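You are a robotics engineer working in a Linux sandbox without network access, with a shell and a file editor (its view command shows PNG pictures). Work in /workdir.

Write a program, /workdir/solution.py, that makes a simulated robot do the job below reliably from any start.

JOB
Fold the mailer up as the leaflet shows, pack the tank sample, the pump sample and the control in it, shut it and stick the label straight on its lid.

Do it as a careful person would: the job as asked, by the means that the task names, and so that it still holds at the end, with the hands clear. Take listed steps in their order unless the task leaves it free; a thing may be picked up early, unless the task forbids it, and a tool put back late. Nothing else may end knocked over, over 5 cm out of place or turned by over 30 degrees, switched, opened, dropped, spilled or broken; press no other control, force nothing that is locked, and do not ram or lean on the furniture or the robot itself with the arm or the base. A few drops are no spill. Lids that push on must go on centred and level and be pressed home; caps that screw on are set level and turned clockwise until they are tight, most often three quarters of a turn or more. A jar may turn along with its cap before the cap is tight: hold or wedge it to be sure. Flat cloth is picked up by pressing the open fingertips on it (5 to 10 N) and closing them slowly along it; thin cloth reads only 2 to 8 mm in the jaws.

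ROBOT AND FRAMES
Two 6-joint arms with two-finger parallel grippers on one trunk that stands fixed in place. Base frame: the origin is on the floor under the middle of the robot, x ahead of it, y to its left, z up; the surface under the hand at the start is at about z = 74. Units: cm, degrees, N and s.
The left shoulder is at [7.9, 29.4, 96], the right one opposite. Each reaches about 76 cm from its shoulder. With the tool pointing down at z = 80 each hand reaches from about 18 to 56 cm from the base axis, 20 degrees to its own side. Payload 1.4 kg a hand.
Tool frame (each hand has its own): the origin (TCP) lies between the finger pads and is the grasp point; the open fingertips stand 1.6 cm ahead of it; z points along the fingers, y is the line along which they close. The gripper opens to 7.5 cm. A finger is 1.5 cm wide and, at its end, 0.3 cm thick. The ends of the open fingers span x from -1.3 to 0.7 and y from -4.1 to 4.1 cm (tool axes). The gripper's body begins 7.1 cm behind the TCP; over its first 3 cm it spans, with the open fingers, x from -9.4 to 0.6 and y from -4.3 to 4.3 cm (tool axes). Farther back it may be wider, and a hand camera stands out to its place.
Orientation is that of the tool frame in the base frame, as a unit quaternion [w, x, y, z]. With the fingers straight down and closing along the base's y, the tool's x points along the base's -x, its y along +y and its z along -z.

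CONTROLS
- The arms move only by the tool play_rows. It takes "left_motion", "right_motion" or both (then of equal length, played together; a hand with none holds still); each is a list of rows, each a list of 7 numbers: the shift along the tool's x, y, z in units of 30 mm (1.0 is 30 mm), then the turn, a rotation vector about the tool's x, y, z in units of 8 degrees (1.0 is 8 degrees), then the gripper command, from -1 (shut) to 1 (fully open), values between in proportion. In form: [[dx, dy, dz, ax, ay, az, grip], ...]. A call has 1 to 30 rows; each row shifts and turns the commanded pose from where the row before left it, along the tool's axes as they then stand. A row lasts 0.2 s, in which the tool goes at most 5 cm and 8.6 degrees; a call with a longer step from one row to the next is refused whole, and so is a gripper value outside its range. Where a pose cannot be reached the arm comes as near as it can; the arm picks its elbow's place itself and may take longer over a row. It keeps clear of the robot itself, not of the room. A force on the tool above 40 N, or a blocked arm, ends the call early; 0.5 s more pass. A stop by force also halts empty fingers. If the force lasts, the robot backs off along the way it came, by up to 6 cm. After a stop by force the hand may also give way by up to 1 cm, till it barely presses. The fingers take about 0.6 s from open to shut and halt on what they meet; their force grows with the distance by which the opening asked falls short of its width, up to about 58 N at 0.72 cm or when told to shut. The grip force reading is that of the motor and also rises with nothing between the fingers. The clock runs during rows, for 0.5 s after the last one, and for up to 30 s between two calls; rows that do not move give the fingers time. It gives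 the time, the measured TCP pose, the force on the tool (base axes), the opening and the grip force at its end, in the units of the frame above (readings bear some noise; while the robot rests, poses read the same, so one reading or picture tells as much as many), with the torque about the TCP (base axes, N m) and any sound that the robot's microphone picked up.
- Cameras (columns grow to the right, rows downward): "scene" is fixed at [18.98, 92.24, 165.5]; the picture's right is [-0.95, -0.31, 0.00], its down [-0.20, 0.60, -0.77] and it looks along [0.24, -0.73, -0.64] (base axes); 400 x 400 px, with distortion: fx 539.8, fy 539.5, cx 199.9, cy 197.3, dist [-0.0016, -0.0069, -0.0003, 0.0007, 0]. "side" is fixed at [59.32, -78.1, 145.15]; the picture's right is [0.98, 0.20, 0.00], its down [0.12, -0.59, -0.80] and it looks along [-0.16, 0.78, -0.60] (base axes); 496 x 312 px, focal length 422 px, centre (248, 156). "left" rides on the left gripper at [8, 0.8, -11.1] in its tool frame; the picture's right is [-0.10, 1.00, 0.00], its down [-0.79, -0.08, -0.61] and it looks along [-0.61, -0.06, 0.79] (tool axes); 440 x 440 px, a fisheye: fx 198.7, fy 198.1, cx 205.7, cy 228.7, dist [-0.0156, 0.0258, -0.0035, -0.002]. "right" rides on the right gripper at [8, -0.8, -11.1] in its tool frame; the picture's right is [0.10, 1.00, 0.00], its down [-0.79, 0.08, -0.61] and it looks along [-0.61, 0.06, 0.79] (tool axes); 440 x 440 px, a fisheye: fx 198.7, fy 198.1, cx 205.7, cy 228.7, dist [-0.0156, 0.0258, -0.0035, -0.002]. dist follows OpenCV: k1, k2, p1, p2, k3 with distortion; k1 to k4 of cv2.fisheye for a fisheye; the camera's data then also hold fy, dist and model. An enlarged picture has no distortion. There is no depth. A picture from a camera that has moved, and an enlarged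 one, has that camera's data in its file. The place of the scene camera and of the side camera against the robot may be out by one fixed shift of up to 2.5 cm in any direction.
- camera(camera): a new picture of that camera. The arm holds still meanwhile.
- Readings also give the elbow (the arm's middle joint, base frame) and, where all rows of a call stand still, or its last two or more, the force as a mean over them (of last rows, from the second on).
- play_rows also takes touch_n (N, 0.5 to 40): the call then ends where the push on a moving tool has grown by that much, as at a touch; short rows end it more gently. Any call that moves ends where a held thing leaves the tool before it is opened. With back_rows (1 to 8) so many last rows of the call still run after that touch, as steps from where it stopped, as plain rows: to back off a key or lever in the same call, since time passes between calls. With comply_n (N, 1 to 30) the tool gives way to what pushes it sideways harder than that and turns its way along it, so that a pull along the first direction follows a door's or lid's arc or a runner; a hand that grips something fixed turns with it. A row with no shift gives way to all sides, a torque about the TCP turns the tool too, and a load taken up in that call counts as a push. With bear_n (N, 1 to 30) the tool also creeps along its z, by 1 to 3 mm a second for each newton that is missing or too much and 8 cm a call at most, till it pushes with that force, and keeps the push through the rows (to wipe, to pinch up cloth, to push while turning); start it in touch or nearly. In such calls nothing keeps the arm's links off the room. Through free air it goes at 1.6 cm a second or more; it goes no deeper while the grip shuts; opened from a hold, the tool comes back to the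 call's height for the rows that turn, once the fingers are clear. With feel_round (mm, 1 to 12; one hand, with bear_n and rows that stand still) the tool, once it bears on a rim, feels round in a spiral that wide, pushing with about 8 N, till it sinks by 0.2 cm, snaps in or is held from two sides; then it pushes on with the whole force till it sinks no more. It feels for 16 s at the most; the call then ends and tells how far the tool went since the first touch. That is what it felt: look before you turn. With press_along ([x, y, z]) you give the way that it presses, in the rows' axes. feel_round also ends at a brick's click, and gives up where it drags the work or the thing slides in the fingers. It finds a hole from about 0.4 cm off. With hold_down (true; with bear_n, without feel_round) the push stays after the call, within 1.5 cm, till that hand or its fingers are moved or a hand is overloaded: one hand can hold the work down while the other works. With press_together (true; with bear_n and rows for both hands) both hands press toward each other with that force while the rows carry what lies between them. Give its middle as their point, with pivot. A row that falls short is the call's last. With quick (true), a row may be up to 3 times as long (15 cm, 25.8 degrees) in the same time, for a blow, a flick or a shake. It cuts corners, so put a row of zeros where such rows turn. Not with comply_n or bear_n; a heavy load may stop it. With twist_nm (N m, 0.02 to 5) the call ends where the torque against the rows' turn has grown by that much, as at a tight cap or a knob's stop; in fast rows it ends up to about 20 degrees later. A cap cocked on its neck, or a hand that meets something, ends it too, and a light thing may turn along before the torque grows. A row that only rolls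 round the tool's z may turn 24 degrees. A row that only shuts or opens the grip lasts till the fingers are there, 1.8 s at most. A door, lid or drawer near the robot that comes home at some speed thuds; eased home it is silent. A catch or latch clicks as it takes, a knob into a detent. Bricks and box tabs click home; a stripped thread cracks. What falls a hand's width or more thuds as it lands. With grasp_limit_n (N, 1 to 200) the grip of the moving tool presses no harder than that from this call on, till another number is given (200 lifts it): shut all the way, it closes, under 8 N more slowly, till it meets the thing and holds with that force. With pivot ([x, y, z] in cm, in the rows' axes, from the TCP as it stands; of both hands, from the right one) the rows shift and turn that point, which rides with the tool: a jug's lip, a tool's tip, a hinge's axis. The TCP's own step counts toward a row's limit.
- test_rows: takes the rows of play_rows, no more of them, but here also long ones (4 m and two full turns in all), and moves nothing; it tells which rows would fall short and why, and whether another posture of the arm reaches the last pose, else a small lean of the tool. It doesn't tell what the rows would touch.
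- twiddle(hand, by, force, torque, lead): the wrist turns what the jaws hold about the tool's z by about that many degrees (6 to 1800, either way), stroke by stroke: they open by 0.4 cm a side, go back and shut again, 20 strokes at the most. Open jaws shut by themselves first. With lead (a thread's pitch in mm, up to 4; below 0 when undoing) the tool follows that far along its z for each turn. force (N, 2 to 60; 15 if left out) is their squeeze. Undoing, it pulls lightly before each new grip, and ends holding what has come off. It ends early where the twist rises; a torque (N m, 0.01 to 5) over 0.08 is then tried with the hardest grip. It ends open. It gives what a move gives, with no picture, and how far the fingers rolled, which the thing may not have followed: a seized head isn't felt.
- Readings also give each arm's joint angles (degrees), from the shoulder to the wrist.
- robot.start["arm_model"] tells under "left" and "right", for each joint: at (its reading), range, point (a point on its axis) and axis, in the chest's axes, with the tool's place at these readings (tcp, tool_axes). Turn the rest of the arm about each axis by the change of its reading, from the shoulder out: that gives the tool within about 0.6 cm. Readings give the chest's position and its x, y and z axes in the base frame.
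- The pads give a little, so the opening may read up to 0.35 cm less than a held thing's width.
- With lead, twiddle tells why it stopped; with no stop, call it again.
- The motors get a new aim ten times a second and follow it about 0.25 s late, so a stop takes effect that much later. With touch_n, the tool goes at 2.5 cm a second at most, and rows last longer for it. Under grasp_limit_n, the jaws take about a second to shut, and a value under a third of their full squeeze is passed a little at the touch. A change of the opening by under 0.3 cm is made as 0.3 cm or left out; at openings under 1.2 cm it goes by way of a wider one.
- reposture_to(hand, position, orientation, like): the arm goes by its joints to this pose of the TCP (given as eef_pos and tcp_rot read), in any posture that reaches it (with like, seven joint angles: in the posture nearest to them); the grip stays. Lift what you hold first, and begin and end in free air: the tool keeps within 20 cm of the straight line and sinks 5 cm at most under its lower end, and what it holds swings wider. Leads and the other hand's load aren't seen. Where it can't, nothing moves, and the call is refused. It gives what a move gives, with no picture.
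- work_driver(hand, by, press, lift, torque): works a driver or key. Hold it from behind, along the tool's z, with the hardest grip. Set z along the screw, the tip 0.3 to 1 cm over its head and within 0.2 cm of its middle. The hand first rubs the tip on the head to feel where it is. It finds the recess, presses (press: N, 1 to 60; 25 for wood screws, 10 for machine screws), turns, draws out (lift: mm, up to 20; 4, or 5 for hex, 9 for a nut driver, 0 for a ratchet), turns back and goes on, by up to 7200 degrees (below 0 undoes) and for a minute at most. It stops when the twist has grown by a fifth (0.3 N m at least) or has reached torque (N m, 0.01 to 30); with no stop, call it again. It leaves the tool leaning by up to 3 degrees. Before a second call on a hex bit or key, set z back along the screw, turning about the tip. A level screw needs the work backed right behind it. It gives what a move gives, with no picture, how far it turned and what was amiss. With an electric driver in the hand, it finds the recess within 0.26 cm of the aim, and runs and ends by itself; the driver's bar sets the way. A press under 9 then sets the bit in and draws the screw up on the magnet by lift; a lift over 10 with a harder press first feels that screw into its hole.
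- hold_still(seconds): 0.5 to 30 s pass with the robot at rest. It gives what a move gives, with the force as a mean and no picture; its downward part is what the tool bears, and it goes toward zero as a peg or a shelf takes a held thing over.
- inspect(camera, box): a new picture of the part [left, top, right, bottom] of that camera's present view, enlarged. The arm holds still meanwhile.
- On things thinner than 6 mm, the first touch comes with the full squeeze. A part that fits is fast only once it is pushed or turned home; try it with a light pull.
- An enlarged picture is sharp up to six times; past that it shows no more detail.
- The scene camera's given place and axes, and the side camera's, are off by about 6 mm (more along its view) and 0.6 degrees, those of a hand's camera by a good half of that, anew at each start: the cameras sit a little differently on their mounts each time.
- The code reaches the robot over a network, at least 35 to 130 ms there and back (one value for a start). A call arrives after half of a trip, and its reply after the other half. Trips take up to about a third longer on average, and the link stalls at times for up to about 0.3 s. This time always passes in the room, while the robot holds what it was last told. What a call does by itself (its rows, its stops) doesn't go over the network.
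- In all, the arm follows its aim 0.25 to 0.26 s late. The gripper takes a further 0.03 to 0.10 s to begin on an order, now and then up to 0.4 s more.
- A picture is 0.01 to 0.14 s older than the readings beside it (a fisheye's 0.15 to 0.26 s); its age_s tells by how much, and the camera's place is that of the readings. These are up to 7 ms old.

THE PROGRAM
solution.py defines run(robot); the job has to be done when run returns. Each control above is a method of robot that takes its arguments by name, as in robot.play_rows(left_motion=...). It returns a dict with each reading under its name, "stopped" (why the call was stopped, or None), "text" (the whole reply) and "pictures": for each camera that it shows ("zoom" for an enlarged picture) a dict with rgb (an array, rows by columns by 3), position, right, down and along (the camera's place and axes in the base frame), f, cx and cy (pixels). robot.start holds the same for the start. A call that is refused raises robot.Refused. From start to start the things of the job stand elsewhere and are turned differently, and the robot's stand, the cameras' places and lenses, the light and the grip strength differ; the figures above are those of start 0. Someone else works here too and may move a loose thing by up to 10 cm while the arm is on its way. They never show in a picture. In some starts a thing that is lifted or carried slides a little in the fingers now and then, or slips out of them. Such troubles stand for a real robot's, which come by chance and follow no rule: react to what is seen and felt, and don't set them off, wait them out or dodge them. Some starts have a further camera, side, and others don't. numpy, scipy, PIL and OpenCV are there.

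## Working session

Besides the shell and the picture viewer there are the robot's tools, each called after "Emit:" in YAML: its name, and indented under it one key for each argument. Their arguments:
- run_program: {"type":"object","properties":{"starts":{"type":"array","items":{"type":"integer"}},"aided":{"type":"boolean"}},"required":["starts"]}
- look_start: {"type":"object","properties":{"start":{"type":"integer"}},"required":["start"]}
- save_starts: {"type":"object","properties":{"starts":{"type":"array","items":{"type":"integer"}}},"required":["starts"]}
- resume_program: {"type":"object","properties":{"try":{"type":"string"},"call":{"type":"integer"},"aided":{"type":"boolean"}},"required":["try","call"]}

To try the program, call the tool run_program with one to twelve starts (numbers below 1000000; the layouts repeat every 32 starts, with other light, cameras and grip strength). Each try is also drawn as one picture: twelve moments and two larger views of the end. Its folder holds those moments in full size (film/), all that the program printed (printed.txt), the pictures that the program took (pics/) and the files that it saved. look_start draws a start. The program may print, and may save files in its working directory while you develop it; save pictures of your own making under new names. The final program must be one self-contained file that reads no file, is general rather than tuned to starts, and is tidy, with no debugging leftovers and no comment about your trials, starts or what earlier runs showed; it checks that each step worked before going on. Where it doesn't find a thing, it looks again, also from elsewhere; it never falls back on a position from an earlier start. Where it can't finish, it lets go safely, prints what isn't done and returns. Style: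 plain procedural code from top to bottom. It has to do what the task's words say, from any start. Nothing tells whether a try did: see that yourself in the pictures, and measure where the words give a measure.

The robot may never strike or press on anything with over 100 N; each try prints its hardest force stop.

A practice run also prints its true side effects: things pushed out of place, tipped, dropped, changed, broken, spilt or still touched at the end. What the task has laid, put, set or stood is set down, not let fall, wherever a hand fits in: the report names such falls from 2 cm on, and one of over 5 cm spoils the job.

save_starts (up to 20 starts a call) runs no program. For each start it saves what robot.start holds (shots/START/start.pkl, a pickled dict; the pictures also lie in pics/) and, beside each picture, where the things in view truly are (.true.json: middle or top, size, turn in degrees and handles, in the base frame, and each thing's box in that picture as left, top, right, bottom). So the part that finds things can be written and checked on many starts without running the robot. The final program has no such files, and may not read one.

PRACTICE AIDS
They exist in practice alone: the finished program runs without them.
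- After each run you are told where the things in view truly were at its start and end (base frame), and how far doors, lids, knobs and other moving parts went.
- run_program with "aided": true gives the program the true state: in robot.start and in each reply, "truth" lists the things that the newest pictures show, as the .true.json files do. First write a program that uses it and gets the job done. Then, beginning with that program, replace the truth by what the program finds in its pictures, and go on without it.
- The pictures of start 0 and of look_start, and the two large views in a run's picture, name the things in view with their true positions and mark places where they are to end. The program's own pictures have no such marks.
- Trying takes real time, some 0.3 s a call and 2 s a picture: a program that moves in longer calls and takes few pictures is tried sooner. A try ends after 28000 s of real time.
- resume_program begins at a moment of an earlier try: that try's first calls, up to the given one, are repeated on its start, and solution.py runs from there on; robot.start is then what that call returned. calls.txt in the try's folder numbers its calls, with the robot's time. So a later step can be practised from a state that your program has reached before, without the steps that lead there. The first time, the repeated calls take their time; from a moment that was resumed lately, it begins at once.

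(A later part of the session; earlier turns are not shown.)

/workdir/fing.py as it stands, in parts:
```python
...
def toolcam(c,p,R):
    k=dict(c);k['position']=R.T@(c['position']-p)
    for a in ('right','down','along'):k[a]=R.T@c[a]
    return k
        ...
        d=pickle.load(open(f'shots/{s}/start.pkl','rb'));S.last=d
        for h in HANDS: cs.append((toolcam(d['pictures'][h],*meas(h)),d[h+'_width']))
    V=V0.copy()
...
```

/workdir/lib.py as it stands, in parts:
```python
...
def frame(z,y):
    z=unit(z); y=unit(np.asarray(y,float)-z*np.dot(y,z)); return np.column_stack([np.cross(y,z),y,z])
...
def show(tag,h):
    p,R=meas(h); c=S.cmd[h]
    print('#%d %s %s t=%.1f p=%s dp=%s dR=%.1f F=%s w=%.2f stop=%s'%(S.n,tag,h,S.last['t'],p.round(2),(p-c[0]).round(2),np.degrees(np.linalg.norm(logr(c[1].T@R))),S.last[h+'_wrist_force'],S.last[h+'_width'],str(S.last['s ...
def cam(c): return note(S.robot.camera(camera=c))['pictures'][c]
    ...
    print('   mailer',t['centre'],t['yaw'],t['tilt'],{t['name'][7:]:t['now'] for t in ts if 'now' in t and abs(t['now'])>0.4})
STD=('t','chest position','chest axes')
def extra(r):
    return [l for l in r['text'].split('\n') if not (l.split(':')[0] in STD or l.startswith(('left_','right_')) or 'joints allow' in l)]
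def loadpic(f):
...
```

View /workdir/v/a.png

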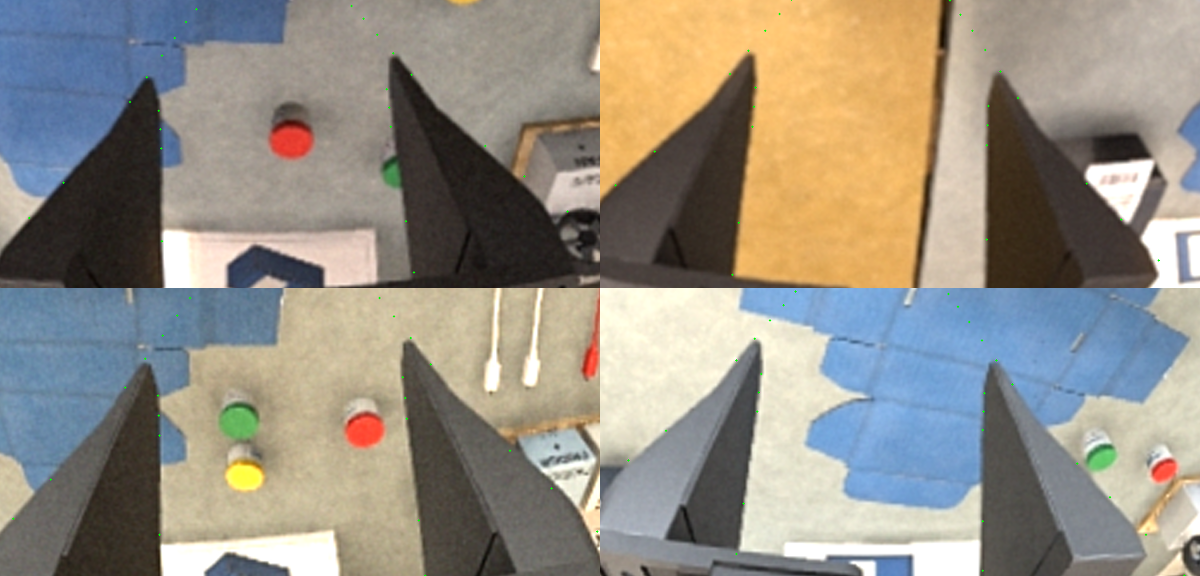

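```bash
cd /workdir; mkdir -p src; cat > src/a_core.py <<'E'
"""Fold a roll-end mailer, pack three sample jars in it, shut it and label it."""
import cv2
import numpy as np
from scipy.ndimage import map_coordinates
from scipy.optimize import least_squares
from scipy.spatial.transform import Rotation

HANDS = ('left', 'right')
SIDE = {'left': 1, 'right': -1}
TABLE = 74.0
UP = np.array([0.0, 0.0, 1.0])
JOINTS = [0, 1, 3, 4, 5, 6]
OPEN, SHUT = 7.5, 0.08

# All that the program knows: readings, commanded poses, calibration and the mailer's state.
K = {}


class Trouble(Exception):
    """A step that cannot be finished."""


# ---------------------------------------------------------------- geometry

def vec(*v):
    return np.array(v, float)


def unit(v):
    v = np.asarray(v, float)
    return v / np.linalg.norm(v)


def cross(a, b):
    return np.array([a[1] * b[2] - a[2] * b[1], a[2] * b[0] - a[0] * b[2], a[0] * b[1] - a[1] * b[0]])


def turn(v):
    """Rotation matrix of a rotation vector."""
    return cv2.Rodrigues(np.asarray(v, float))[0]


def spin(axis, degrees):
    return turn(unit(axis) * np.radians(degrees))


def rotvec(R):
    v = vec(R[2, 1] - R[1, 2], R[0, 2] - R[2, 0], R[1, 0] - R[0, 1]) / 2
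    s, c = np.linalg.norm(v), (np.trace(R) - 1) / 2
    if c < -0.9:
        return Rotation.from_matrix(R).as_rotvec()
    return v if s < 1e-9 else v * np.arctan2(s, c) / s


def angle_between(A, B):
    return np.degrees(np.linalg.norm(rotvec(A.T @ B)))


def wrap(degrees):
    return (degrees + 180) % 360 - 180


def sin(degrees):
    return np.sin(np.radians(degrees))


def cos(degrees):
    return np.cos(np.radians(degrees))


def tool(fingers, camera_side):
    """Tool axes from the way the fingers point and the side that the hand camera is on."""
    z = unit(fingers)
    x = unit(np.asarray(camera_side, float) - z * np.dot(camera_side, z))
    return np.column_stack([x, cross(z, x), z])


# ---------------------------------------------------------------- arm model

def read_arm(model, chest):
    u, _, v = np.linalg.svd(np.array(model['tool_axes']).T)
    return dict(at=np.radians(model['at'])[JOINTS], range=np.radians(model['range'])[JOINTS],
                point=np.array(model['point'])[JOINTS] + chest, axis=[unit(model['axis'][j]) for j in JOINTS],
                tcp=np.array(model['tcp']) + chest, axes=u @ v)


def forward(hand, q):
    """Nominal tool pose for joint angles, with each joint's point and axis."""
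    arm = K['arm'][hand]
    R, t = np.eye(3), np.zeros(3)
    points, axes = np.empty((6, 3)), np.empty((6, 3))
    for j in range(6):
        p, a = arm['point'][j], arm['axis'][j]
        points[j], axes[j] = R @ p + t, R @ a
        Q = turn(a * (q[j] - arm['at'][j]))
        t = t + R @ (p - Q @ p)
        R = R @ Q
    return R @ arm['tcp'] + t, R @ arm['axes'], points, axes


def inverse(hand, p, R, q):
    """Joint angles for a nominal pose, and by how much (cm) they miss it."""
    limits = K['arm'][hand]['range']
    for _ in range(40):
        a, A, points, axes = forward(hand, q)
        error = np.r_[p - a, 15 * rotvec(R @ A.T)]
        if np.linalg.norm(error) < 0.02:
            break
        J = np.vstack([np.cross(axes, a - points).T, 15 * axes.T])
        step = np.linalg.solve(J.T @ J + 0.3 * np.eye(6), J.T @ error)
        new = np.clip(q + step * min(1, 0.4 / np.abs(step).max()), limits[:, 0], limits[:, 1])
        if np.abs(new - q).max() < 1e-4:
            break
        q = new
    return q, np.linalg.norm(error)


# An arm's error: joint offsets, shift and turn of its mount, give of the joints under their
# own weight, shift and turn of the hand camera. These are the values to expect and their spread.
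ERROR_MEAN = np.r_[np.zeros(6), 0, 0, 0, 0, -0.018, 0, np.radians([0, 0.05, 0.1, 0.3, 0.15, 0]), np.zeros(6)]
ERROR_SPREAD = np.r_[np.radians([0.6, 0.9, 1.2, 4.5, 2.5, 2.5]), 1.2, 0.6, 0.4, 0.006, 0.012, 0.004,
                     np.radians([0.001, 0.05, 0.15, 0.2, 0.2, 0.001]), 0.35, 0.35, 0.4, 0.006, 0.006, 0.006]


def weight_torques(points, axes, p, R):
    masses = ((1.2, (points[1] + points[2]) / 2), (0.9, (points[2] + points[3]) / 2),
              (0.45, (points[3] + points[4]) / 2), (0.4, points[5]), (0.7, p + R @ vec(-4, 0, -10)))
    torques = np.zeros(6)
    for j in range(1, 6):
        arm = sum(m * (c - points[j]) for m, c in masses[j - 1:])
        torques[j] = 0.0981 * (arm[0] * axes[j][1] - arm[1] * axes[j][0])
    return torques


def true_pose(hand, p, R, q, error=None):
    """Where the tool truly is when it reads (p, R) at joint angles q."""
    e = K['error'][hand] if error is None else error
    a, A, points, axes = forward(hand, q)
    b, B, _, _ = forward(hand, q + e[:6] + e[12:18] * weight_torques(points, axes, a, A))
    mount, foot = turn(e[9:12]), K['arm'][hand]['point'][0]
    return foot + e[6:9] + mount @ (b + p - a - foot), mount @ B @ A.T @ R


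def reading_for(hand, p, R, q):
    """The reading at which the tool truly is at (p, R), with its joint angles and their miss."""
    a, A, _, _ = forward(hand, q)
    for _ in range(4):
        b, B = true_pose(hand, a, A, q)
        if np.linalg.norm(p - b) + 0.25 * angle_between(B, R) < 0.03:
            return a, A, q, 0.0
        a, A = a + p - b, R @ B.T @ A
        q, miss = inverse(hand, a, A, q)
    return a, A, q, miss


def reading(hand):
    r = K['last']
    w, x, y, z = r[hand + '_tcp_rot']
    return (np.array(r[hand + '_eef_pos'], float), Rotation.from_quat([x, y, z, w]).as_matrix(),
            np.radians(r[hand + '_joint angles'])[JOINTS])


def where(hand):
    return true_pose(hand, *reading(hand))


def width(hand):
    return K['last'][hand + '_width']


def slack(hand, p, R):
    """Degrees that the joints have left at a pose; below 0 if it is out of reach."""
    arm = K['arm'][hand]
    foot = arm['point'][0]
    start = np.radians([-SIDE[hand] * np.degrees(np.arctan2(p[1] - foot[1], p[0] - foot[0])), 35, 100, 30, 90, 0])
    _, _, q, miss = reading_for(hand, p, R, start)
    if miss > 0.1:
        return -10 * miss
    room = np.degrees(np.minimum(q - arm['range'][:, 0], arm['range'][:, 1] - q))
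    return (room - [0, 0, 12, 0, 8, 0]).min()


# ---------------------------------------------------------------- moving

def call(name, **arguments):
    reply = getattr(K['robot'], name)(**arguments)
    if 't' in reply:
        K['last'] = {key: value for key, value in reply.items() if key != 'pictures'}
    return reply


def begin(robot):
    start = robot.start
    K.clear()
    K.update(robot=robot, last=start, command={}, goal={}, opening={hand: OPEN for hand in HANDS},
             arm={hand: read_arm(start['arm_model'][hand], np.array(start['chest position'])) for hand in HANDS},
             error={hand: ERROR_MEAN.copy() for hand in HANDS})
    for hand in HANDS:
        resume_from_reading(hand)


def resume_from_reading(hand):
    K['command'][hand] = reading(hand)
    K['goal'][hand] = where(hand)


def play(paths, speed=4.0, turning=8.0, rest=0, **options):
    """Move hands together through equally many true poses (p, R, opening or None); speeds are per row.

    Returns whether all rows ran as asked."""
    hands = list(paths)
    rows, marks = {hand: [] for hand in hands}, {hand: [] for hand in hands}
    goal, command, opening = dict(K['goal']), dict(K['command']), dict(K['opening'])

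    def add_row(hand, p, R):
        a, A, q = command[hand]
        b, B, q, _ = reading_for(hand, p, R, q)
        shift, twist = A.T @ (b - a), np.degrees(rotvec(A.T @ B))
        part = min(1, 4.95 / max(np.linalg.norm(shift), 1e-6), 8.55 / max(np.linalg.norm(twist), 1e-6))
        command[hand] = a + A @ shift * part, A @ turn(np.radians(twist) * part), q
        grip = float(np.clip(opening[hand] / OPEN * 2 - 1, -1, 1))
        rows[hand].append([*(shift * part / 3).tolist(), *(twist * part / 8).tolist(), grip])
        marks[hand].append((command[hand], (p, R), opening[hand]))

    for stops in zip(*paths.values()):
        count = 1
        for hand, (p, R, _) in zip(hands, stops):
            count = max(count, np.linalg.norm(p - goal[hand][0]) / speed, angle_between(goal[hand][1], R) / turning)
        count = int(np.ceil(count - 1e-6))
        for hand, (p, R, wide) in zip(hands, stops):
            a, A = goal[hand]
            opening[hand] = opening[hand] if wide is None else wide
            for f in np.arange(1, count + 1) / count:
                add_row(hand, a + (p - a) * f, A @ turn(rotvec(A.T @ R) * f))
            goal[hand] = p, R
    for hand in hands:
        rows[hand] += [[0.0] * 6 + rows[hand][-1][6:]] * rest
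        marks[hand] += marks[hand][-1:] * rest
    total = len(rows[hands[0]])
    for first in range(0, total, 30):
        reply = call('play_rows', **{hand + '_motion': rows[hand][first:first + 30] for hand in hands}, **options)
        cut = bool(reply['stopped']) or 'out of reach' in reply['text']
        for hand in hands:
            K['command'][hand], K['goal'][hand], K['opening'][hand] = marks[hand][min(first + 30, total) - 1]
            if cut or 'bear_n' in options:
                resume_from_reading(hand)
        if cut:
            return False
    return True


def move(hand, p, R=None, opening=None, **options):
    return play({hand: [(p, K['goal'][hand][1] if R is None else R, opening)]}, **options)


def shift(hand, by, **options):
    return move(hand, K['goal'][hand][0] + by, **options)


def set_jaws(hand, opening, rest=2, **options):
    return move(hand, K['goal'][hand][0], None, opening, rest=rest, **options)
E
cat > src/b_cam.py <<'E'


# ---------------------------------------------------------------- cameras

def view_of(picture):
    """A picture with its camera as a place and a matrix of the axes right, down and along."""
    u, _, v = np.linalg.svd(np.column_stack([picture['right'], picture['down'], picture['along']]))
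    return dict(rgb=picture['rgb'], p=np.array(picture['position'], float), R=u @ v,
                f=vec(picture['f'], picture.get('fy', picture['f'])), c=vec(picture['cx'], picture['cy']) - 0.5,
                fisheye=picture['dist'] if picture.get('model') == 'fisheye' else None)


def project(view, points):
    X = (np.atleast_2d(points) - view['p']) @ view['R']
    if view['fisheye'] is None:
        return X[:, :2] / np.maximum(X[:, 2:], 1e-3) * view['f'] + view['c']
    k = view['fisheye']
    r = np.hypot(X[:, 0], X[:, 1]) + 1e-9
    t = np.minimum(np.arctan2(r, X[:, 2]), 1.45)
    s = t * t
    return X[:, :2] * (t * (1 + s * (k[0] + s * (k[1] + s * (k[2] + s * k[3])))) / r)[:, None] * view['f'] + view['c']


def rays(view, pixels):
    m = (np.atleast_2d(pixels) - view['c']) / view['f']
    r = np.linalg.norm(m, axis=1) + 1e-9
    t = np.arctan(r)
    if view['fisheye'] is not None:
        k, t = view['fisheye'], r
        for _ in range(5):
            s = np.minimum(t * t, 2.1)
            t = r / (1 + s * (k[0] + s * (k[1] + s * (k[2] + s * k[3]))))
    return np.column_stack([m * (np.sin(t) / r)[:, None], np.cos(t)]) @ view['R'].T


def on_level(view, pixels, z):
    d = rays(view, pixels)
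    return view['p'] + d * ((z - view['p'][2]) / np.minimum(d[:, 2], -1e-3))[:, None]


def in_picture(view, pixels):
    h, w = view['rgb'].shape[:2]
    inside = (pixels[:, 0] > 3) & (pixels[:, 0] < w - 4) & (pixels[:, 1] > 3) & (pixels[:, 1] < h - 4)
    if view['fisheye'] is not None:
        inside &= np.linalg.norm((pixels - view['c']) / view['f'], axis=1) < 1.07
    return inside


def nudged(view, x):
    """The view with its camera shifted by x[:3] and turned by x[3:]."""
    return dict(view, p=view['p'] + x[:3], R=turn(x[3:]) @ view['R'])


def hand_view(hand, picture):
    """A hand camera's picture with the readings and the camera's given place in the tool frame."""
    view = view_of(picture)
    p, R, q = reading(hand)
    view.update(hand=hand, reading=(p, R, q), width=width(hand), mount=(R.T @ (view['p'] - p), R.T @ view['R']))
    return placed(view)


def placed(view, error=None):
    """A hand camera's view, put where the calibration says that the camera is."""
    e = K['error'][view['hand']] if error is None else error
    p, R = true_pose(view['hand'], *view['reading'], e)
    return dict(view, p=p + R @ (view['mount'][0] + e[18:21]), R=R @ turn(e[21:24]) @ view['mount'][1], tool=(p, R))


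def look(camera):
    picture = call('camera', camera=camera)['pictures'][camera]
    if camera in HANDS:
        return hand_view(camera, picture)
    return nudged(view_of(picture), K['fixed'].get(camera, np.zeros(6)))


def blueness(rgb):
    f = rgb.astype(np.float32)
    return cv2.GaussianBlur(f[..., 2] - f[..., 0], (0, 0), 0.6)


def sample(image, pixels):
    return map_coordinates(image, [pixels[..., 1], pixels[..., 0]], order=1, mode='nearest')


def find_steps(image, pixels, normals, reach):
    """The strongest fall of the image along each normal: its place, its height and the value before it."""
    s = np.arange(-reach - 3, reach + 3.01, 0.5)
    profile = sample(image, pixels[:, None] + s[None, :, None] * normals[:, None])
    fall, s = (profile[:, :-4] - profile[:, 4:])[:, 4:-4], s[6:-6]
    k = np.clip(np.argmax(fall * (1 - 0.3 * (s / reach) ** 2), 1), 1, len(s) - 2)
    i = np.arange(len(pixels))
    a, b, c = fall[i, k - 1], fall[i, k], fall[i, k + 1]
    offset = s[k] + 0.25 * np.clip((a - c) / np.minimum(a - 2 * b + c, -1e-3), -1, 1)
    return pixels + offset[:, None] * normals, b, profile[i, k + 1]


def picture_normals(view, points, tangents, outward):
    """Pixels of edge points and the edges' normals in the picture, toward the side of `outward`."""
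    u = project(view, points)
    t = project(view, points + 0.05 * tangents) - u
    n = np.column_stack([t[:, 1], -t[:, 0]]) / (np.linalg.norm(t, axis=1)[:, None] + 1e-9)
    return u, n * np.where(((project(view, points + 0.05 * outward) - u) * n).sum(1) < 0, -1, 1)[:, None]


# ---------------------------------------------------------------- the flat blank and calibration

# Half of the blank's outline, in runs, in the mailer's frame: x across, y toward the lid.
OUTLINE = [[(1.0, -10.87), (8.53, -10.87)],
           [(8.53, -10.7), (10.67, -10.53), (13.2, -9.07), (13.2, -5.78)],
           [(13.4, -5.25), (14.69, -5.25)], [(14.69, -4.85), (20.88, -4.53), (20.88, -1.0)],
           [(20.88, 1.0), (20.88, 4.53), (14.69, 4.85)], [(14.69, 5.25), (13.4, 5.25)],
           [(13.2, 5.78), (13.2, 9.07), (10.67, 10.53), (9.2, 10.65)],
           [(8.9, 11.45), (9.95, 12.1), (11.0, 13.1), (11.9, 14.25), (12.6, 15.35), (12.6, 18.41), (7.77, 20.2)],
           [(7.27, 20.9), (7.27, 23.7), (7.1, 24.55), (6.62, 25.28), (5.9, 25.76), (5.07, 25.93), (0.0, 25.93)]]
CARD = 0.3


def blank_edges():
    points, normals = [], []
    for run_ in OUTLINE:
        for a, b in zip(np.array(run_[:-1]), np.array(run_[1:])):
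            length = np.linalg.norm(b - a)
            d, count = (b - a) / length, max(1, int((length - 0.4) / 0.5))
            for f in (np.arange(count) + 0.5) / count:
                p = a + d * (0.2 + f * (length - 0.4))
                points += [(s * p[0], p[1], CARD) for s in (1, -1)]
                normals += [(s * d[1], -d[0], 0) for s in (1, -1)]
    return np.array(points), np.array(normals)


def frame_of(pose):
    """Origin and axes of something that lies on the table at (x, y, degrees)."""
    return vec(pose[0], pose[1], TABLE), spin(UP, pose[2])


def fit_camera_to_blank(view, pose, reaches):
    """Move the camera till the blank's outline fits: the view, the fit's weight matrix and the edge points used."""
    origin, axes = frame_of(pose)
    points, normals = blank_edges()
    points, normals = origin + points @ axes.T, normals @ axes.T
    blue, bright = blueness(view['rgb']), view['rgb'].max(2).astype(np.float32)
    x = np.zeros(6)
    for reach in reaches:
        u, n = picture_normals(nudged(view, x), points, np.cross(normals, UP), normals)
        found, fall, before = find_steps(blue, u, n, reach)
        good = (fall > np.maximum(10, 0.3 * before)) & (before > 15) & in_picture(view, found)
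        good &= sample(bright, found + 3 * n) > 0.5 * sample(bright, found - 2.5 * n)
        fit = least_squares(lambda x: np.r_[((project(nudged(view, x), points[good]) - found[good]) * n[good]).sum(1),
                                            x[:3] / 4, x[3:] / 0.2], x, loss='cauchy', f_scale=max(0.4, reach / 5))
        x = fit.x
    count = int((np.abs(fit.fun[:-6]) < 0.7).sum())
    return nudged(view, x), fit.jac.T @ fit.jac / 0.6 ** 2, count if count > 0.8 * good.sum() else 0


# A finger's outline as its own camera sees it, from the pad's plane outward.
FINGER = np.array([[0.7, 2.6, -5.6], [0.62, 0.73, -1.25], [0.62, 0.2, 1.55], [0.62, 0, 1.6], [-0.55, 0, 1.6], [-2.9, 0, -1.2]])
FINGER_BIAS = vec(0, 0, 0)


def fingertip_shift(views):
    """By how much the camera's given place is off, judged at the open fingertips in several pictures."""
    points, tangents, outward = [], [], []
    for a, b, parts, side in ((0, 1, np.linspace(0.3, 0.9, 8), 1), (1, 2, np.linspace(0.15, 0.85, 8), 1),
                              (3, 4, np.linspace(0.35, 0.75, 3), -1), (4, 5, np.linspace(0.15, 0.9, 8), -1)):
        for f in parts:
            for s in (1, -1):
                points.append((FINGER[a] + (FINGER[b] - FINGER[a]) * f + vec(0, views[0]['width'] / 2, 0)) * (1, s, 1))
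                tangents.append(unit(FINGER[b] - FINGER[a]) * (1, s, 1))
                outward.append(vec(0, s * side, 0))
    points, tangents, outward = np.array(points), np.array(tangents), np.array(outward)
    view = dict(views[0], p=views[0]['mount'][0], R=views[0]['mount'][1])
    dark = -cv2.GaussianBlur(np.mean([v['rgb'].max(2) for v in views], 0).astype(np.float32), (0, 0), 0.6)
    x = np.zeros(6)
    for reach in (9, 6, 3, 2):
        u, n = picture_normals(nudged(view, x), points, tangents, outward)
        found, fall, _ = find_steps(dark, u, n, reach)
        good = fall > 10
        fit = least_squares(lambda x: np.r_[((project(nudged(view, x), points[good]) - found[good]) * n[good]).sum(1),
                                            x[:3] * 0.7, x[3:] * 50], x, loss='cauchy', f_scale=max(0.4, reach / 4))
        x = fit.x
    if (np.abs(fit.fun[:-6]) < 0.6).sum() < 0.6 * len(points):
        return None
    return x[:3] + cross(x[3:], vec(0, 0, 1.6) - view['p']) - FINGER_BIAS


def sight_blank(view, reaches):
    """Keep where a hand camera stands against the flat blank, for the calibration."""
    fitted, weight, count = fit_camera_to_blank(view, K['pose'], reaches)
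    if count < 70:
        return False
    origin, axes = frame_of(K['pose'])
    spread = np.linalg.inv(weight) + np.diag([0.08 ** 2] * 3 + [0.0025 ** 2] * 3)
    K['sights'].append(dict(view=dict(view, rgb=None), p=axes.T @ (fitted['p'] - origin), R=axes.T @ fitted['R'],
                            weight=np.linalg.cholesky(np.linalg.inv(spread)).T, lie=K['lie']))
    return True


def calibrate():
    """Fit both arms' errors and each lie of the blank to all sightings."""
    lies = sorted({s['lie'] for s in K['sights']})
    K['lies'][K['lie']] = K['pose']
    x = np.r_[np.concatenate([(K['error'][hand] - ERROR_MEAN) / ERROR_SPREAD for hand in HANDS]),
              np.concatenate([K['lies'][lie] for lie in lies])]

    def sight_misfit(x, sight):
        k, j = 24 * HANDS.index(sight['view']['hand']), 48 + 3 * lies.index(sight['lie'])
        view = placed(sight['view'], ERROR_MEAN + ERROR_SPREAD * x[k:k + 24])
        origin, axes = frame_of(x[j:j + 3])
        return sight['weight'] @ np.r_[origin + axes @ sight['p'] - view['p'], rotvec(axes @ sight['R'] @ view['R'].T)]

    for _ in range(3):
        rows, values = [np.eye(48, len(x))], [x[:48]]
        for k, hand in enumerate(HANDS):
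            if K['tips'].get(hand) is not None:
                lever = vec(0, 0, 1.6) - K['mount'][hand]
                row = np.zeros((3, len(x)))
                row[:, 24 * k + 18:24 * k + 24] = np.hstack([np.eye(3), np.cross(np.eye(3), lever).T]) * ERROR_SPREAD[18:]
                rows.append(row / 0.06)
                values.append((row @ x - K['tips'][hand]) / 0.06)
        for sight in K['sights']:
            k, j = 24 * HANDS.index(sight['view']['hand']), 48 + 3 * lies.index(sight['lie'])
            value, row = sight_misfit(x, sight), np.zeros((6, len(x)))
            for i in [*range(k, k + 24), *range(j, j + 3)]:
                row[:, i] = (sight_misfit(x + 1e-3 * np.eye(1, len(x), i)[0], sight) - value) / 1e-3
            sight['misfit'] = np.linalg.norm(value)
            trust = 1.0 if len(K['sights']) < 5 else min(1, (5 / max(sight['misfit'], 1e-6)) ** 0.5)
            rows.append(row * trust)
            values.append(value * trust)
        x = x - np.linalg.lstsq(np.vstack(rows), np.concatenate(values), rcond=None)[0]
    for k, hand in enumerate(HANDS):
        K['error'][hand] = ERROR_MEAN + ERROR_SPREAD * x[24 * k:24 * k + 24]
        K['goal'][hand] = true_pose(hand, *K['command'][hand])
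    for k, lie in enumerate(lies):
        K['lies'][lie] = x[48 + 3 * k:51 + 3 * k]
    K['pose'] = K['lies'][K['lie']]
E
cat > dev.py <<'E'
# development helpers: loads the src files into this namespace
import glob,pickle,time,json,os
for _f in sorted(glob.glob('/workdir/src/*.py')): exec(compile(open(_f).read(),_f,'exec'))
np.set_printoptions(precision=2,suppress=True,linewidth=180)
TRUTH={};N=[0]
_call=call
def call(name,**a):
    r=_call(name,**a);N[0]+=1
    for t in r.get('truth',[]) or []: TRUTH[t['name']]=dict(t,n=N[0]) if ('pictures' in r and r['pictures']) or t['name'] not in TRUTH else dict(t,n=TRUTH[t['name']]['n'])
    if 'text' in r and name not in('camera','inspect'):
        ex=[l for l in r['text'].split('\n') if not (l.split(':')[0] in ('t','chest position','chest axes') or l.startswith(('left_','right_')) or 'joints allow' in l)]
        if ex: print('   !',N[0],' | '.join(ex)[:260])
    return r
def save(name):
    pickle.dump(({k:v for k,v in K.items() if k!='robot'},TRUTH,N[0]),open('/workdir/st/%s.pkl'%name,'wb'));print('saved',name,'at call',N[0])
def load(robot,name):
    k,t,n=pickle.load(open('/workdir/st/%s.pkl'%name,'rb'));K.clear();K.update(k);K['robot']=robot;TRUTH.update(t);N[0]=n
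def truth_pose():
    t=TRUTH['mailer'];return vec(*t['centre'][:2],t['yaw'])
def angles():
    t=TRUTH['mailer'];last=max(x['n'] for x in TRUTH.values())
    print('   T#%d'%N[0],t['centre'],t['yaw'],t['tilt'],' '.join('%s%s=%.0f'%('' if x['n']==last else '~',x['name'][7:].replace('right ','R').replace('left ','L').replace(' wall','').replace(' ',''),x['now']) for x in TRUTH.values() if 'now' in x and abs(x['now'])>0.9))
def show(tag,h,tip=(0,0,1.6)):
    p,R=where(h);g,G=K['goal'][h];o,M=frame_of(K['pose'])
    print('#%d %s %s t=%.0f tip=%s lag=%s/%.1f F=%s w=%.2f'%(N[0],tag,h,K['last']['t'],M.T@(p+R@vec(*tip)-o),M.T@(p-g),angle_between(R,G),M.T@K['last'][h+'_wrist_force'],width(h)))
def loadpic(f):
    f=f.replace('.png','').replace('.json',''); c=json.load(open(f+'.json'))
    c['rgb']=cv2.imread(f+'.png')[:,:,::-1].copy(); return c
def zoom(c,P,size):
    k=K['fixviews'][c]; u=project(k,np.asarray(P,float))[0]; s=size/2*k['f'][0]/np.linalg.norm(P-k['p']);H,W=k['rgb'].shape[:2]
    return call('inspect',camera=c,box=[int(max(0,u[0]-s)),int(max(0,u[1]-s)),int(min(W,u[0]+s)),int(min(H,u[1]+s))])['pictures']['zoom']
E
mkdir -p st; python3 - <<'E'
from dev import *
X=[]
for s in range(32):
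    d=pickle.load(open(f'shots/{s}/start.pkl','rb'))
    class R: start=d
    begin(R)
    for h in HANDS:
        x=fingertip_shift([hand_view(h,d['pictures'][h])]); 
        if x is not None: X.append(x)
X=np.array(X);print(len(X),X.mean(0),X.std(0))
# offline check of the calibration with few pictures
for run,s in (('011_start5',5),('011_start7',7)):
    d=pickle.load(open(f'shots/{s}/start.pkl','rb'))
    class R: start=d
    begin(R);_,o,M,data=pickle.load(open(f'runs/{run}/cal.pkl','rb'))
    K.update(pose=vec(o[0],o[1],np.degrees(np.arctan2(M[1,0],M[0,0]))),lie=0,lies={},sights=[],tips={},mount={})
    print(K['pose']);vs={h:[] for h in HANDS}
    for h,r,c in data: K['last']=r;vs[h].append(hand_view(h,c))
    for h in HANDS:
        K['tips'][h]=fingertip_shift([v for v in vs[h] if v['width']>7]);K['mount'][h]=vs[h][0]['mount'][0]
    t0=time.time()
    for k in range(6):
        for h in HANDS: sight_blank(placed(vs[h][k]),(30,20,12,8,5,3,2))
        if k in(0,2,5):calibrate()
    print('time',time.time()-t0,len(K['sights']),K['pose'],K['tips'],[round(s['misfit'],1) for s in K['sights']])
    for h in HANDS:
        e=K['error'][h];print(np.degrees(e[:6]),e[6:9],np.degrees(e[9:12]),e[18:21],np.degrees(e[21:]))
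        E=[]
        for v in vs[h][6:]:
            v=placed(v);f,w,n=fit_camera_to_blank(v,K['pose'],(6,3,2))
            dr=rotvec(f['R']@v['R'].T);E.append(np.r_[f['p']-v['p']+np.cross(dr,v['tool'][0]-v['p']),np.degrees(dr)])
        print('  heldout rms',np.sqrt(np.mean(np.square(E),0)),'mean',np.mean(E,0))
E
```

```text
64 [-0.01  0.07  0.13] [0.29 0.24 0.34]
[  35.8   17.1 -102. ]
time 0.6504759788513184 12 [  36.57   17.89 -101.72] {'left': array([-0.36,  0.03,  0.87]), 'right': array([ 0.19, -0.01, -0.19])} [np.float64(1.2), np.float64(1.8), np.float64(1.8), np.float64(3.7), np.float64(1.2), np.float64(1.6), np.float64(1.9), np.float64(2.6), np.float64(1.6), np.float64(1.0), np.float64(0.6), np.float64(1.2)]
[-0.03  0.6  -0.09  1.48  2.07 -1.08] [ 1.57  0.15 -0.13] [ 0.12 -1.19  0.  ] [-0.35  0.02  0.84] [ 0.01 -0.07  0.04]
  heldout rms [0.07 0.08 0.07 0.16 0.17 0.16] mean [ 0.01 -0.03 -0.    0.08 -0.03 -0.07]
[ 0.33 -0.35 -1.03 -6.24 -0.84  1.05] [-1.57 -0.15 -0.22] [-0.19 -1.07  0.05] [ 0.33  0.03 -0.16] [ 0.12 -0.37 -0.08]
  heldout rms [0.43 1.25 0.77 3.48 1.19 0.67] mean [ 0.08  0.52  0.29 -0.91  0.33 -0.08]
[  37.3    1.8 -120. ]
time 0.6436924934387207 12 [  37.77    1.52 -119.66] {'left': array([ 0.19,  0.13, -0.26]), 'right': array([ 0.68, -0.01, -0.57])} [np.float64(0.9), np.float64(1.0), np.float64(2.0), np.float64(1.4), np.float64(1.7), np.float64(0.8), np.float64(1.9), np.float64(1.4), np.float64(2.0), np.float64(1.2), np.float64(1.2), np.float64(1.5)]
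[-0.33  0.62 -1.33  4.11 -0.27  2.17] [ 1.88 -0.11 -0.39] [-0.06 -0.75  0.05] [ 0.34  0.02 -0.22] [-0.47 -0.45 -0.05]
  heldout rms [0.14 0.11 0.09 0.16 0.3  0.14] mean [ 0.02 -0.02 -0.    0.05 -0.11 -0.07]
[ 0.18 -0.51  0.8  -7.11  1.3  -2.75] [-1.88  0.11  0.  ] [-0.19 -1.26  0.03] [ 0.72 -0.03 -0.54] [-0.06 -0.21 -0.08]
  heldout rms [0.12 0.11 0.07 0.1  0.09 0.16] mean [-0.01  0.05  0.01  0.05 -0.03  0.05]
```

```bash
cd /workdir && ls && cat src/a_core.py
```

```text
__pycache__
calan.py
calan2.py
calan3.py
dev.py
fing.py
kin.py
lib.py
mont.py
pics
pics.sh
runs
shots
solution.py
src
st
st_a.pkl
start0
v
vis.py
"""Fold a roll-end mailer, pack three sample jars in it, shut it and label it."""
import cv2
import numpy as np
from scipy.ndimage import map_coordinates
from scipy.optimize import least_squares
from scipy.spatial.transform import Rotation

HANDS = ('left', 'right')
SIDE = {'left': 1, 'right': -1}
TABLE = 74.0
UP = np.array([0.0, 0.0, 1.0])
JOINTS = [0, 1, 3, 4, 5, 6]
OPEN, SHUT = 7.5, 0.08

# All that the program knows: readings, commanded poses, calibration and the mailer's state.
K = {}


class Trouble(Exception):
    """A step that cannot be finished."""


# ---------------------------------------------------------------- geometry

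def vec(*v):
    return np.array(v, float)


def unit(v):
    v = np.asarray(v, float)
    return v / np.linalg.norm(v)


def cross(a, b):
    return np.array([a[1] * b[2] - a[2] * b[1], a[2] * b[0] - a[0] * b[2], a[0] * b[1] - a[1] * b[0]])


def turn(v):
    """Rotation matrix of a rotation vector."""
    return cv2.Rodrigues(np.asarray(v, float))[0]


def spin(axis, degrees):
    return turn(unit(axis) * np.radians(degrees))


def rotvec(R):
    v = vec(R[2, 1] - R[1, 2], R[0, 2] - R[2, 0], R[1, 0] - R[0, 1]) / 2
    s, c = np.linalg.norm(v), (np.trace(R) - 1) / 2
    if c < -0.9:
        return Rotation.from_matrix(R).as_rotvec()
    return v if s < 1e-9 else v * np.arctan2(s, c) / s


def angle_between(A, B):
    return np.degrees(np.linalg.norm(rotvec(A.T @ B)))


def wrap(degrees):
    return (degrees + 180) % 360 - 180


def sin(degrees):
    return np.sin(np.radians(degrees))


def cos(degrees):
    return np.cos(np.radians(degrees))


def tool(fingers, camera_side):
    """Tool axes from the way the fingers point and the side that the hand camera is on."""
    z = unit(fingers)
    x = unit(np.asarray(camera_side, float) - z * np.dot(camera_side, z))
    return np.column_stack([x, cross(z, x), z])


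# ---------------------------------------------------------------- arm model

def read_arm(model, chest):
    u, _, v = np.linalg.svd(np.array(model['tool_axes']).T)
    return dict(at=np.radians(model['at'])[JOINTS], range=np.radians(model['range'])[JOINTS],
                point=np.array(model['point'])[JOINTS] + chest, axis=[unit(model['axis'][j]) for j in JOINTS],
                tcp=np.array(model['tcp']) + chest, axes=u @ v)


def forward(hand, q):
    """Nominal tool pose for joint angles, with each joint's point and axis."""
    arm = K['arm'][hand]
    R, t = np.eye(3), np.zeros(3)
    points, axes = np.empty((6, 3)), np.empty((6, 3))
    for j in range(6):
        p, a = arm['point'][j], arm['axis'][j]
        points[j], axes[j] = R @ p + t, R @ a
        Q = turn(a * (q[j] - arm['at'][j]))
        t = t + R @ (p - Q @ p)
        R = R @ Q
    return R @ arm['tcp'] + t, R @ arm['axes'], points, axes


def inverse(hand, p, R, q):
    """Joint angles for a nominal pose, and by how much (cm) they miss it."""
    limits = K['arm'][hand]['range']
    for _ in range(40):
        a, A, points, axes = forward(hand, q)
        error = np.r_[p - a, 15 * rotvec(R @ A.T)]
        if np.linalg.norm(error) < 0.02:
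            break
        J = np.vstack([np.cross(axes, a - points).T, 15 * axes.T])
        step = np.linalg.solve(J.T @ J + 0.3 * np.eye(6), J.T @ error)
        new = np.clip(q + step * min(1, 0.4 / np.abs(step).max()), limits[:, 0], limits[:, 1])
        if np.abs(new - q).max() < 1e-4:
            break
        q = new
    return q, np.linalg.norm(error)


# An arm's error: joint offsets, shift and turn of its mount, give of the joints under their
# own weight, shift and turn of the hand camera. These are the values to expect and their spread.
ERROR_MEAN = np.r_[np.zeros(6), 0, 0, 0, 0, -0.018, 0, np.radians([0, 0.05, 0.1, 0.3, 0.15, 0]), np.zeros(6)]
ERROR_SPREAD = np.r_[np.radians([0.6, 0.9, 1.2, 4.5, 2.5, 2.5]), 1.2, 0.6, 0.4, 0.006, 0.012, 0.004,
                     np.radians([0.001, 0.05, 0.15, 0.2, 0.2, 0.001]), 0.35, 0.35, 0.4, 0.006, 0.006, 0.006]


def weight_torques(points, axes, p, R):
    masses = ((1.2, (points[1] + points[2]) / 2), (0.9, (points[2] + points[3]) / 2),
              (0.45, (points[3] + points[4]) / 2), (0.4, points[5]), (0.7, p + R @ vec(-4, 0, -10)))
    torques = np.zeros(6)
    for j in range(1, 6):
        arm = sum(m * (c - points[j]) for m, c in masses[j - 1:])
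        torques[j] = 0.0981 * (arm[0] * axes[j][1] - arm[1] * axes[j][0])
    return torques


def true_pose(hand, p, R, q, error=None):
    """Where the tool truly is when it reads (p, R) at joint angles q."""
    e = K['error'][hand] if error is None else error
    a, A, points, axes = forward(hand, q)
    b, B, _, _ = forward(hand, q + e[:6] + e[12:18] * weight_torques(points, axes, a, A))
    mount, foot = turn(e[9:12]), K['arm'][hand]['point'][0]
    return foot + e[6:9] + mount @ (b + p - a - foot), mount @ B @ A.T @ R


def reading_for(hand, p, R, q):
    """The reading at which the tool truly is at (p, R), with its joint angles and their miss."""
    a, A, _, _ = forward(hand, q)
    for _ in range(4):
        b, B = true_pose(hand, a, A, q)
        if np.linalg.norm(p - b) + 0.25 * angle_between(B, R) < 0.03:
            return a, A, q, 0.0
        a, A = a + p - b, R @ B.T @ A
        q, miss = inverse(hand, a, A, q)
    return a, A, q, miss


def reading(hand):
    r = K['last']
    w, x, y, z = r[hand + '_tcp_rot']
    return (np.array(r[hand + '_eef_pos'], float), Rotation.from_quat([x, y, z, w]).as_matrix(),
            np.radians(r[hand + '_joint angles'])[JOINTS])


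def where(hand):
    return true_pose(hand, *reading(hand))


def width(hand):
    return K['last'][hand + '_width']


def slack(hand, p, R):
    """Degrees that the joints have left at a pose; below 0 if it is out of reach."""
    arm = K['arm'][hand]
    foot = arm['point'][0]
    start = np.radians([-SIDE[hand] * np.degrees(np.arctan2(p[1] - foot[1], p[0] - foot[0])), 35, 100, 30, 90, 0])
    _, _, q, miss = reading_for(hand, p, R, start)
    if miss > 0.1:
        return -10 * miss
    room = np.degrees(np.minimum(q - arm['range'][:, 0], arm['range'][:, 1] - q))
    return (room - [0, 0, 12, 0, 8, 0]).min()


# ---------------------------------------------------------------- moving

def call(name, **arguments):
    reply = getattr(K['robot'], name)(**arguments)
    if 't' in reply:
        K['last'] = {key: value for key, value in reply.items() if key != 'pictures'}
    return reply


def begin(robot):
    start = robot.start
    K.clear()
    K.update(robot=robot, last=start, command={}, goal={}, opening={hand: OPEN for hand in HANDS},
             arm={hand: read_arm(start['arm_model'][hand], np.array(start['chest position'])) for hand in HANDS},
             error={hand: ERROR_MEAN.copy() for hand in HANDS})
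    for hand in HANDS:
        resume_from_reading(hand)


def resume_from_reading(hand):
    K['command'][hand] = reading(hand)
    K['goal'][hand] = where(hand)


def play(paths, speed=4.0, turning=8.0, rest=0, **options):
    """Move hands together through equally many true poses (p, R, opening or None); speeds are per row.

    Returns whether all rows ran as asked."""
    hands = list(paths)
    rows, marks = {hand: [] for hand in hands}, {hand: [] for hand in hands}
    goal, command, opening = dict(K['goal']), dict(K['command']), dict(K['opening'])

    def add_row(hand, p, R):
        a, A, q = command[hand]
        b, B, q, _ = reading_for(hand, p, R, q)
        shift, twist = A.T @ (b - a), np.degrees(rotvec(A.T @ B))
        part = min(1, 4.95 / max(np.linalg.norm(shift), 1e-6), 8.55 / max(np.linalg.norm(twist), 1e-6))
        command[hand] = a + A @ shift * part, A @ turn(np.radians(twist) * part), q
        grip = float(np.clip(opening[hand] / OPEN * 2 - 1, -1, 1))
        rows[hand].append([*(shift * part / 3).tolist(), *(twist * part / 8).tolist(), grip])
        marks[hand].append((command[hand], (p, R), opening[hand]))

    for stops in zip(*paths.values()):
        count = 1
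        for hand, (p, R, _) in zip(hands, stops):
            count = max(count, np.linalg.norm(p - goal[hand][0]) / speed, angle_between(goal[hand][1], R) / turning)
        count = int(np.ceil(count - 1e-6))
        for hand, (p, R, wide) in zip(hands, stops):
            a, A = goal[hand]
            opening[hand] = opening[hand] if wide is None else wide
            for f in np.arange(1, count + 1) / count:
                add_row(hand, a + (p - a) * f, A @ turn(rotvec(A.T @ R) * f))
            goal[hand] = p, R
    for hand in hands:
        rows[hand] += [[0.0] * 6 + rows[hand][-1][6:]] * rest
        marks[hand] += marks[hand][-1:] * rest
    total = len(rows[hands[0]])
    for first in range(0, total, 30):
        reply = call('play_rows', **{hand + '_motion': rows[hand][first:first + 30] for hand in hands}, **options)
        cut = bool(reply['stopped']) or 'out of reach' in reply['text']
        for hand in hands:
            K['command'][hand], K['goal'][hand], K['opening'][hand] = marks[hand][min(first + 30, total) - 1]
            if cut or 'bear_n' in options:
                resume_from_reading(hand)
        if cut:
            return False
    return True


def move(hand, p, R=None, opening=None, **options):
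    return play({hand: [(p, K['goal'][hand][1] if R is None else R, opening)]}, **options)


def shift(hand, by, **options):
    return move(hand, K['goal'][hand][0] + by, **options)


def set_jaws(hand, opening, rest=2, **options):
    return move(hand, K['goal'][hand][0], None, opening, rest=rest, **options)
```

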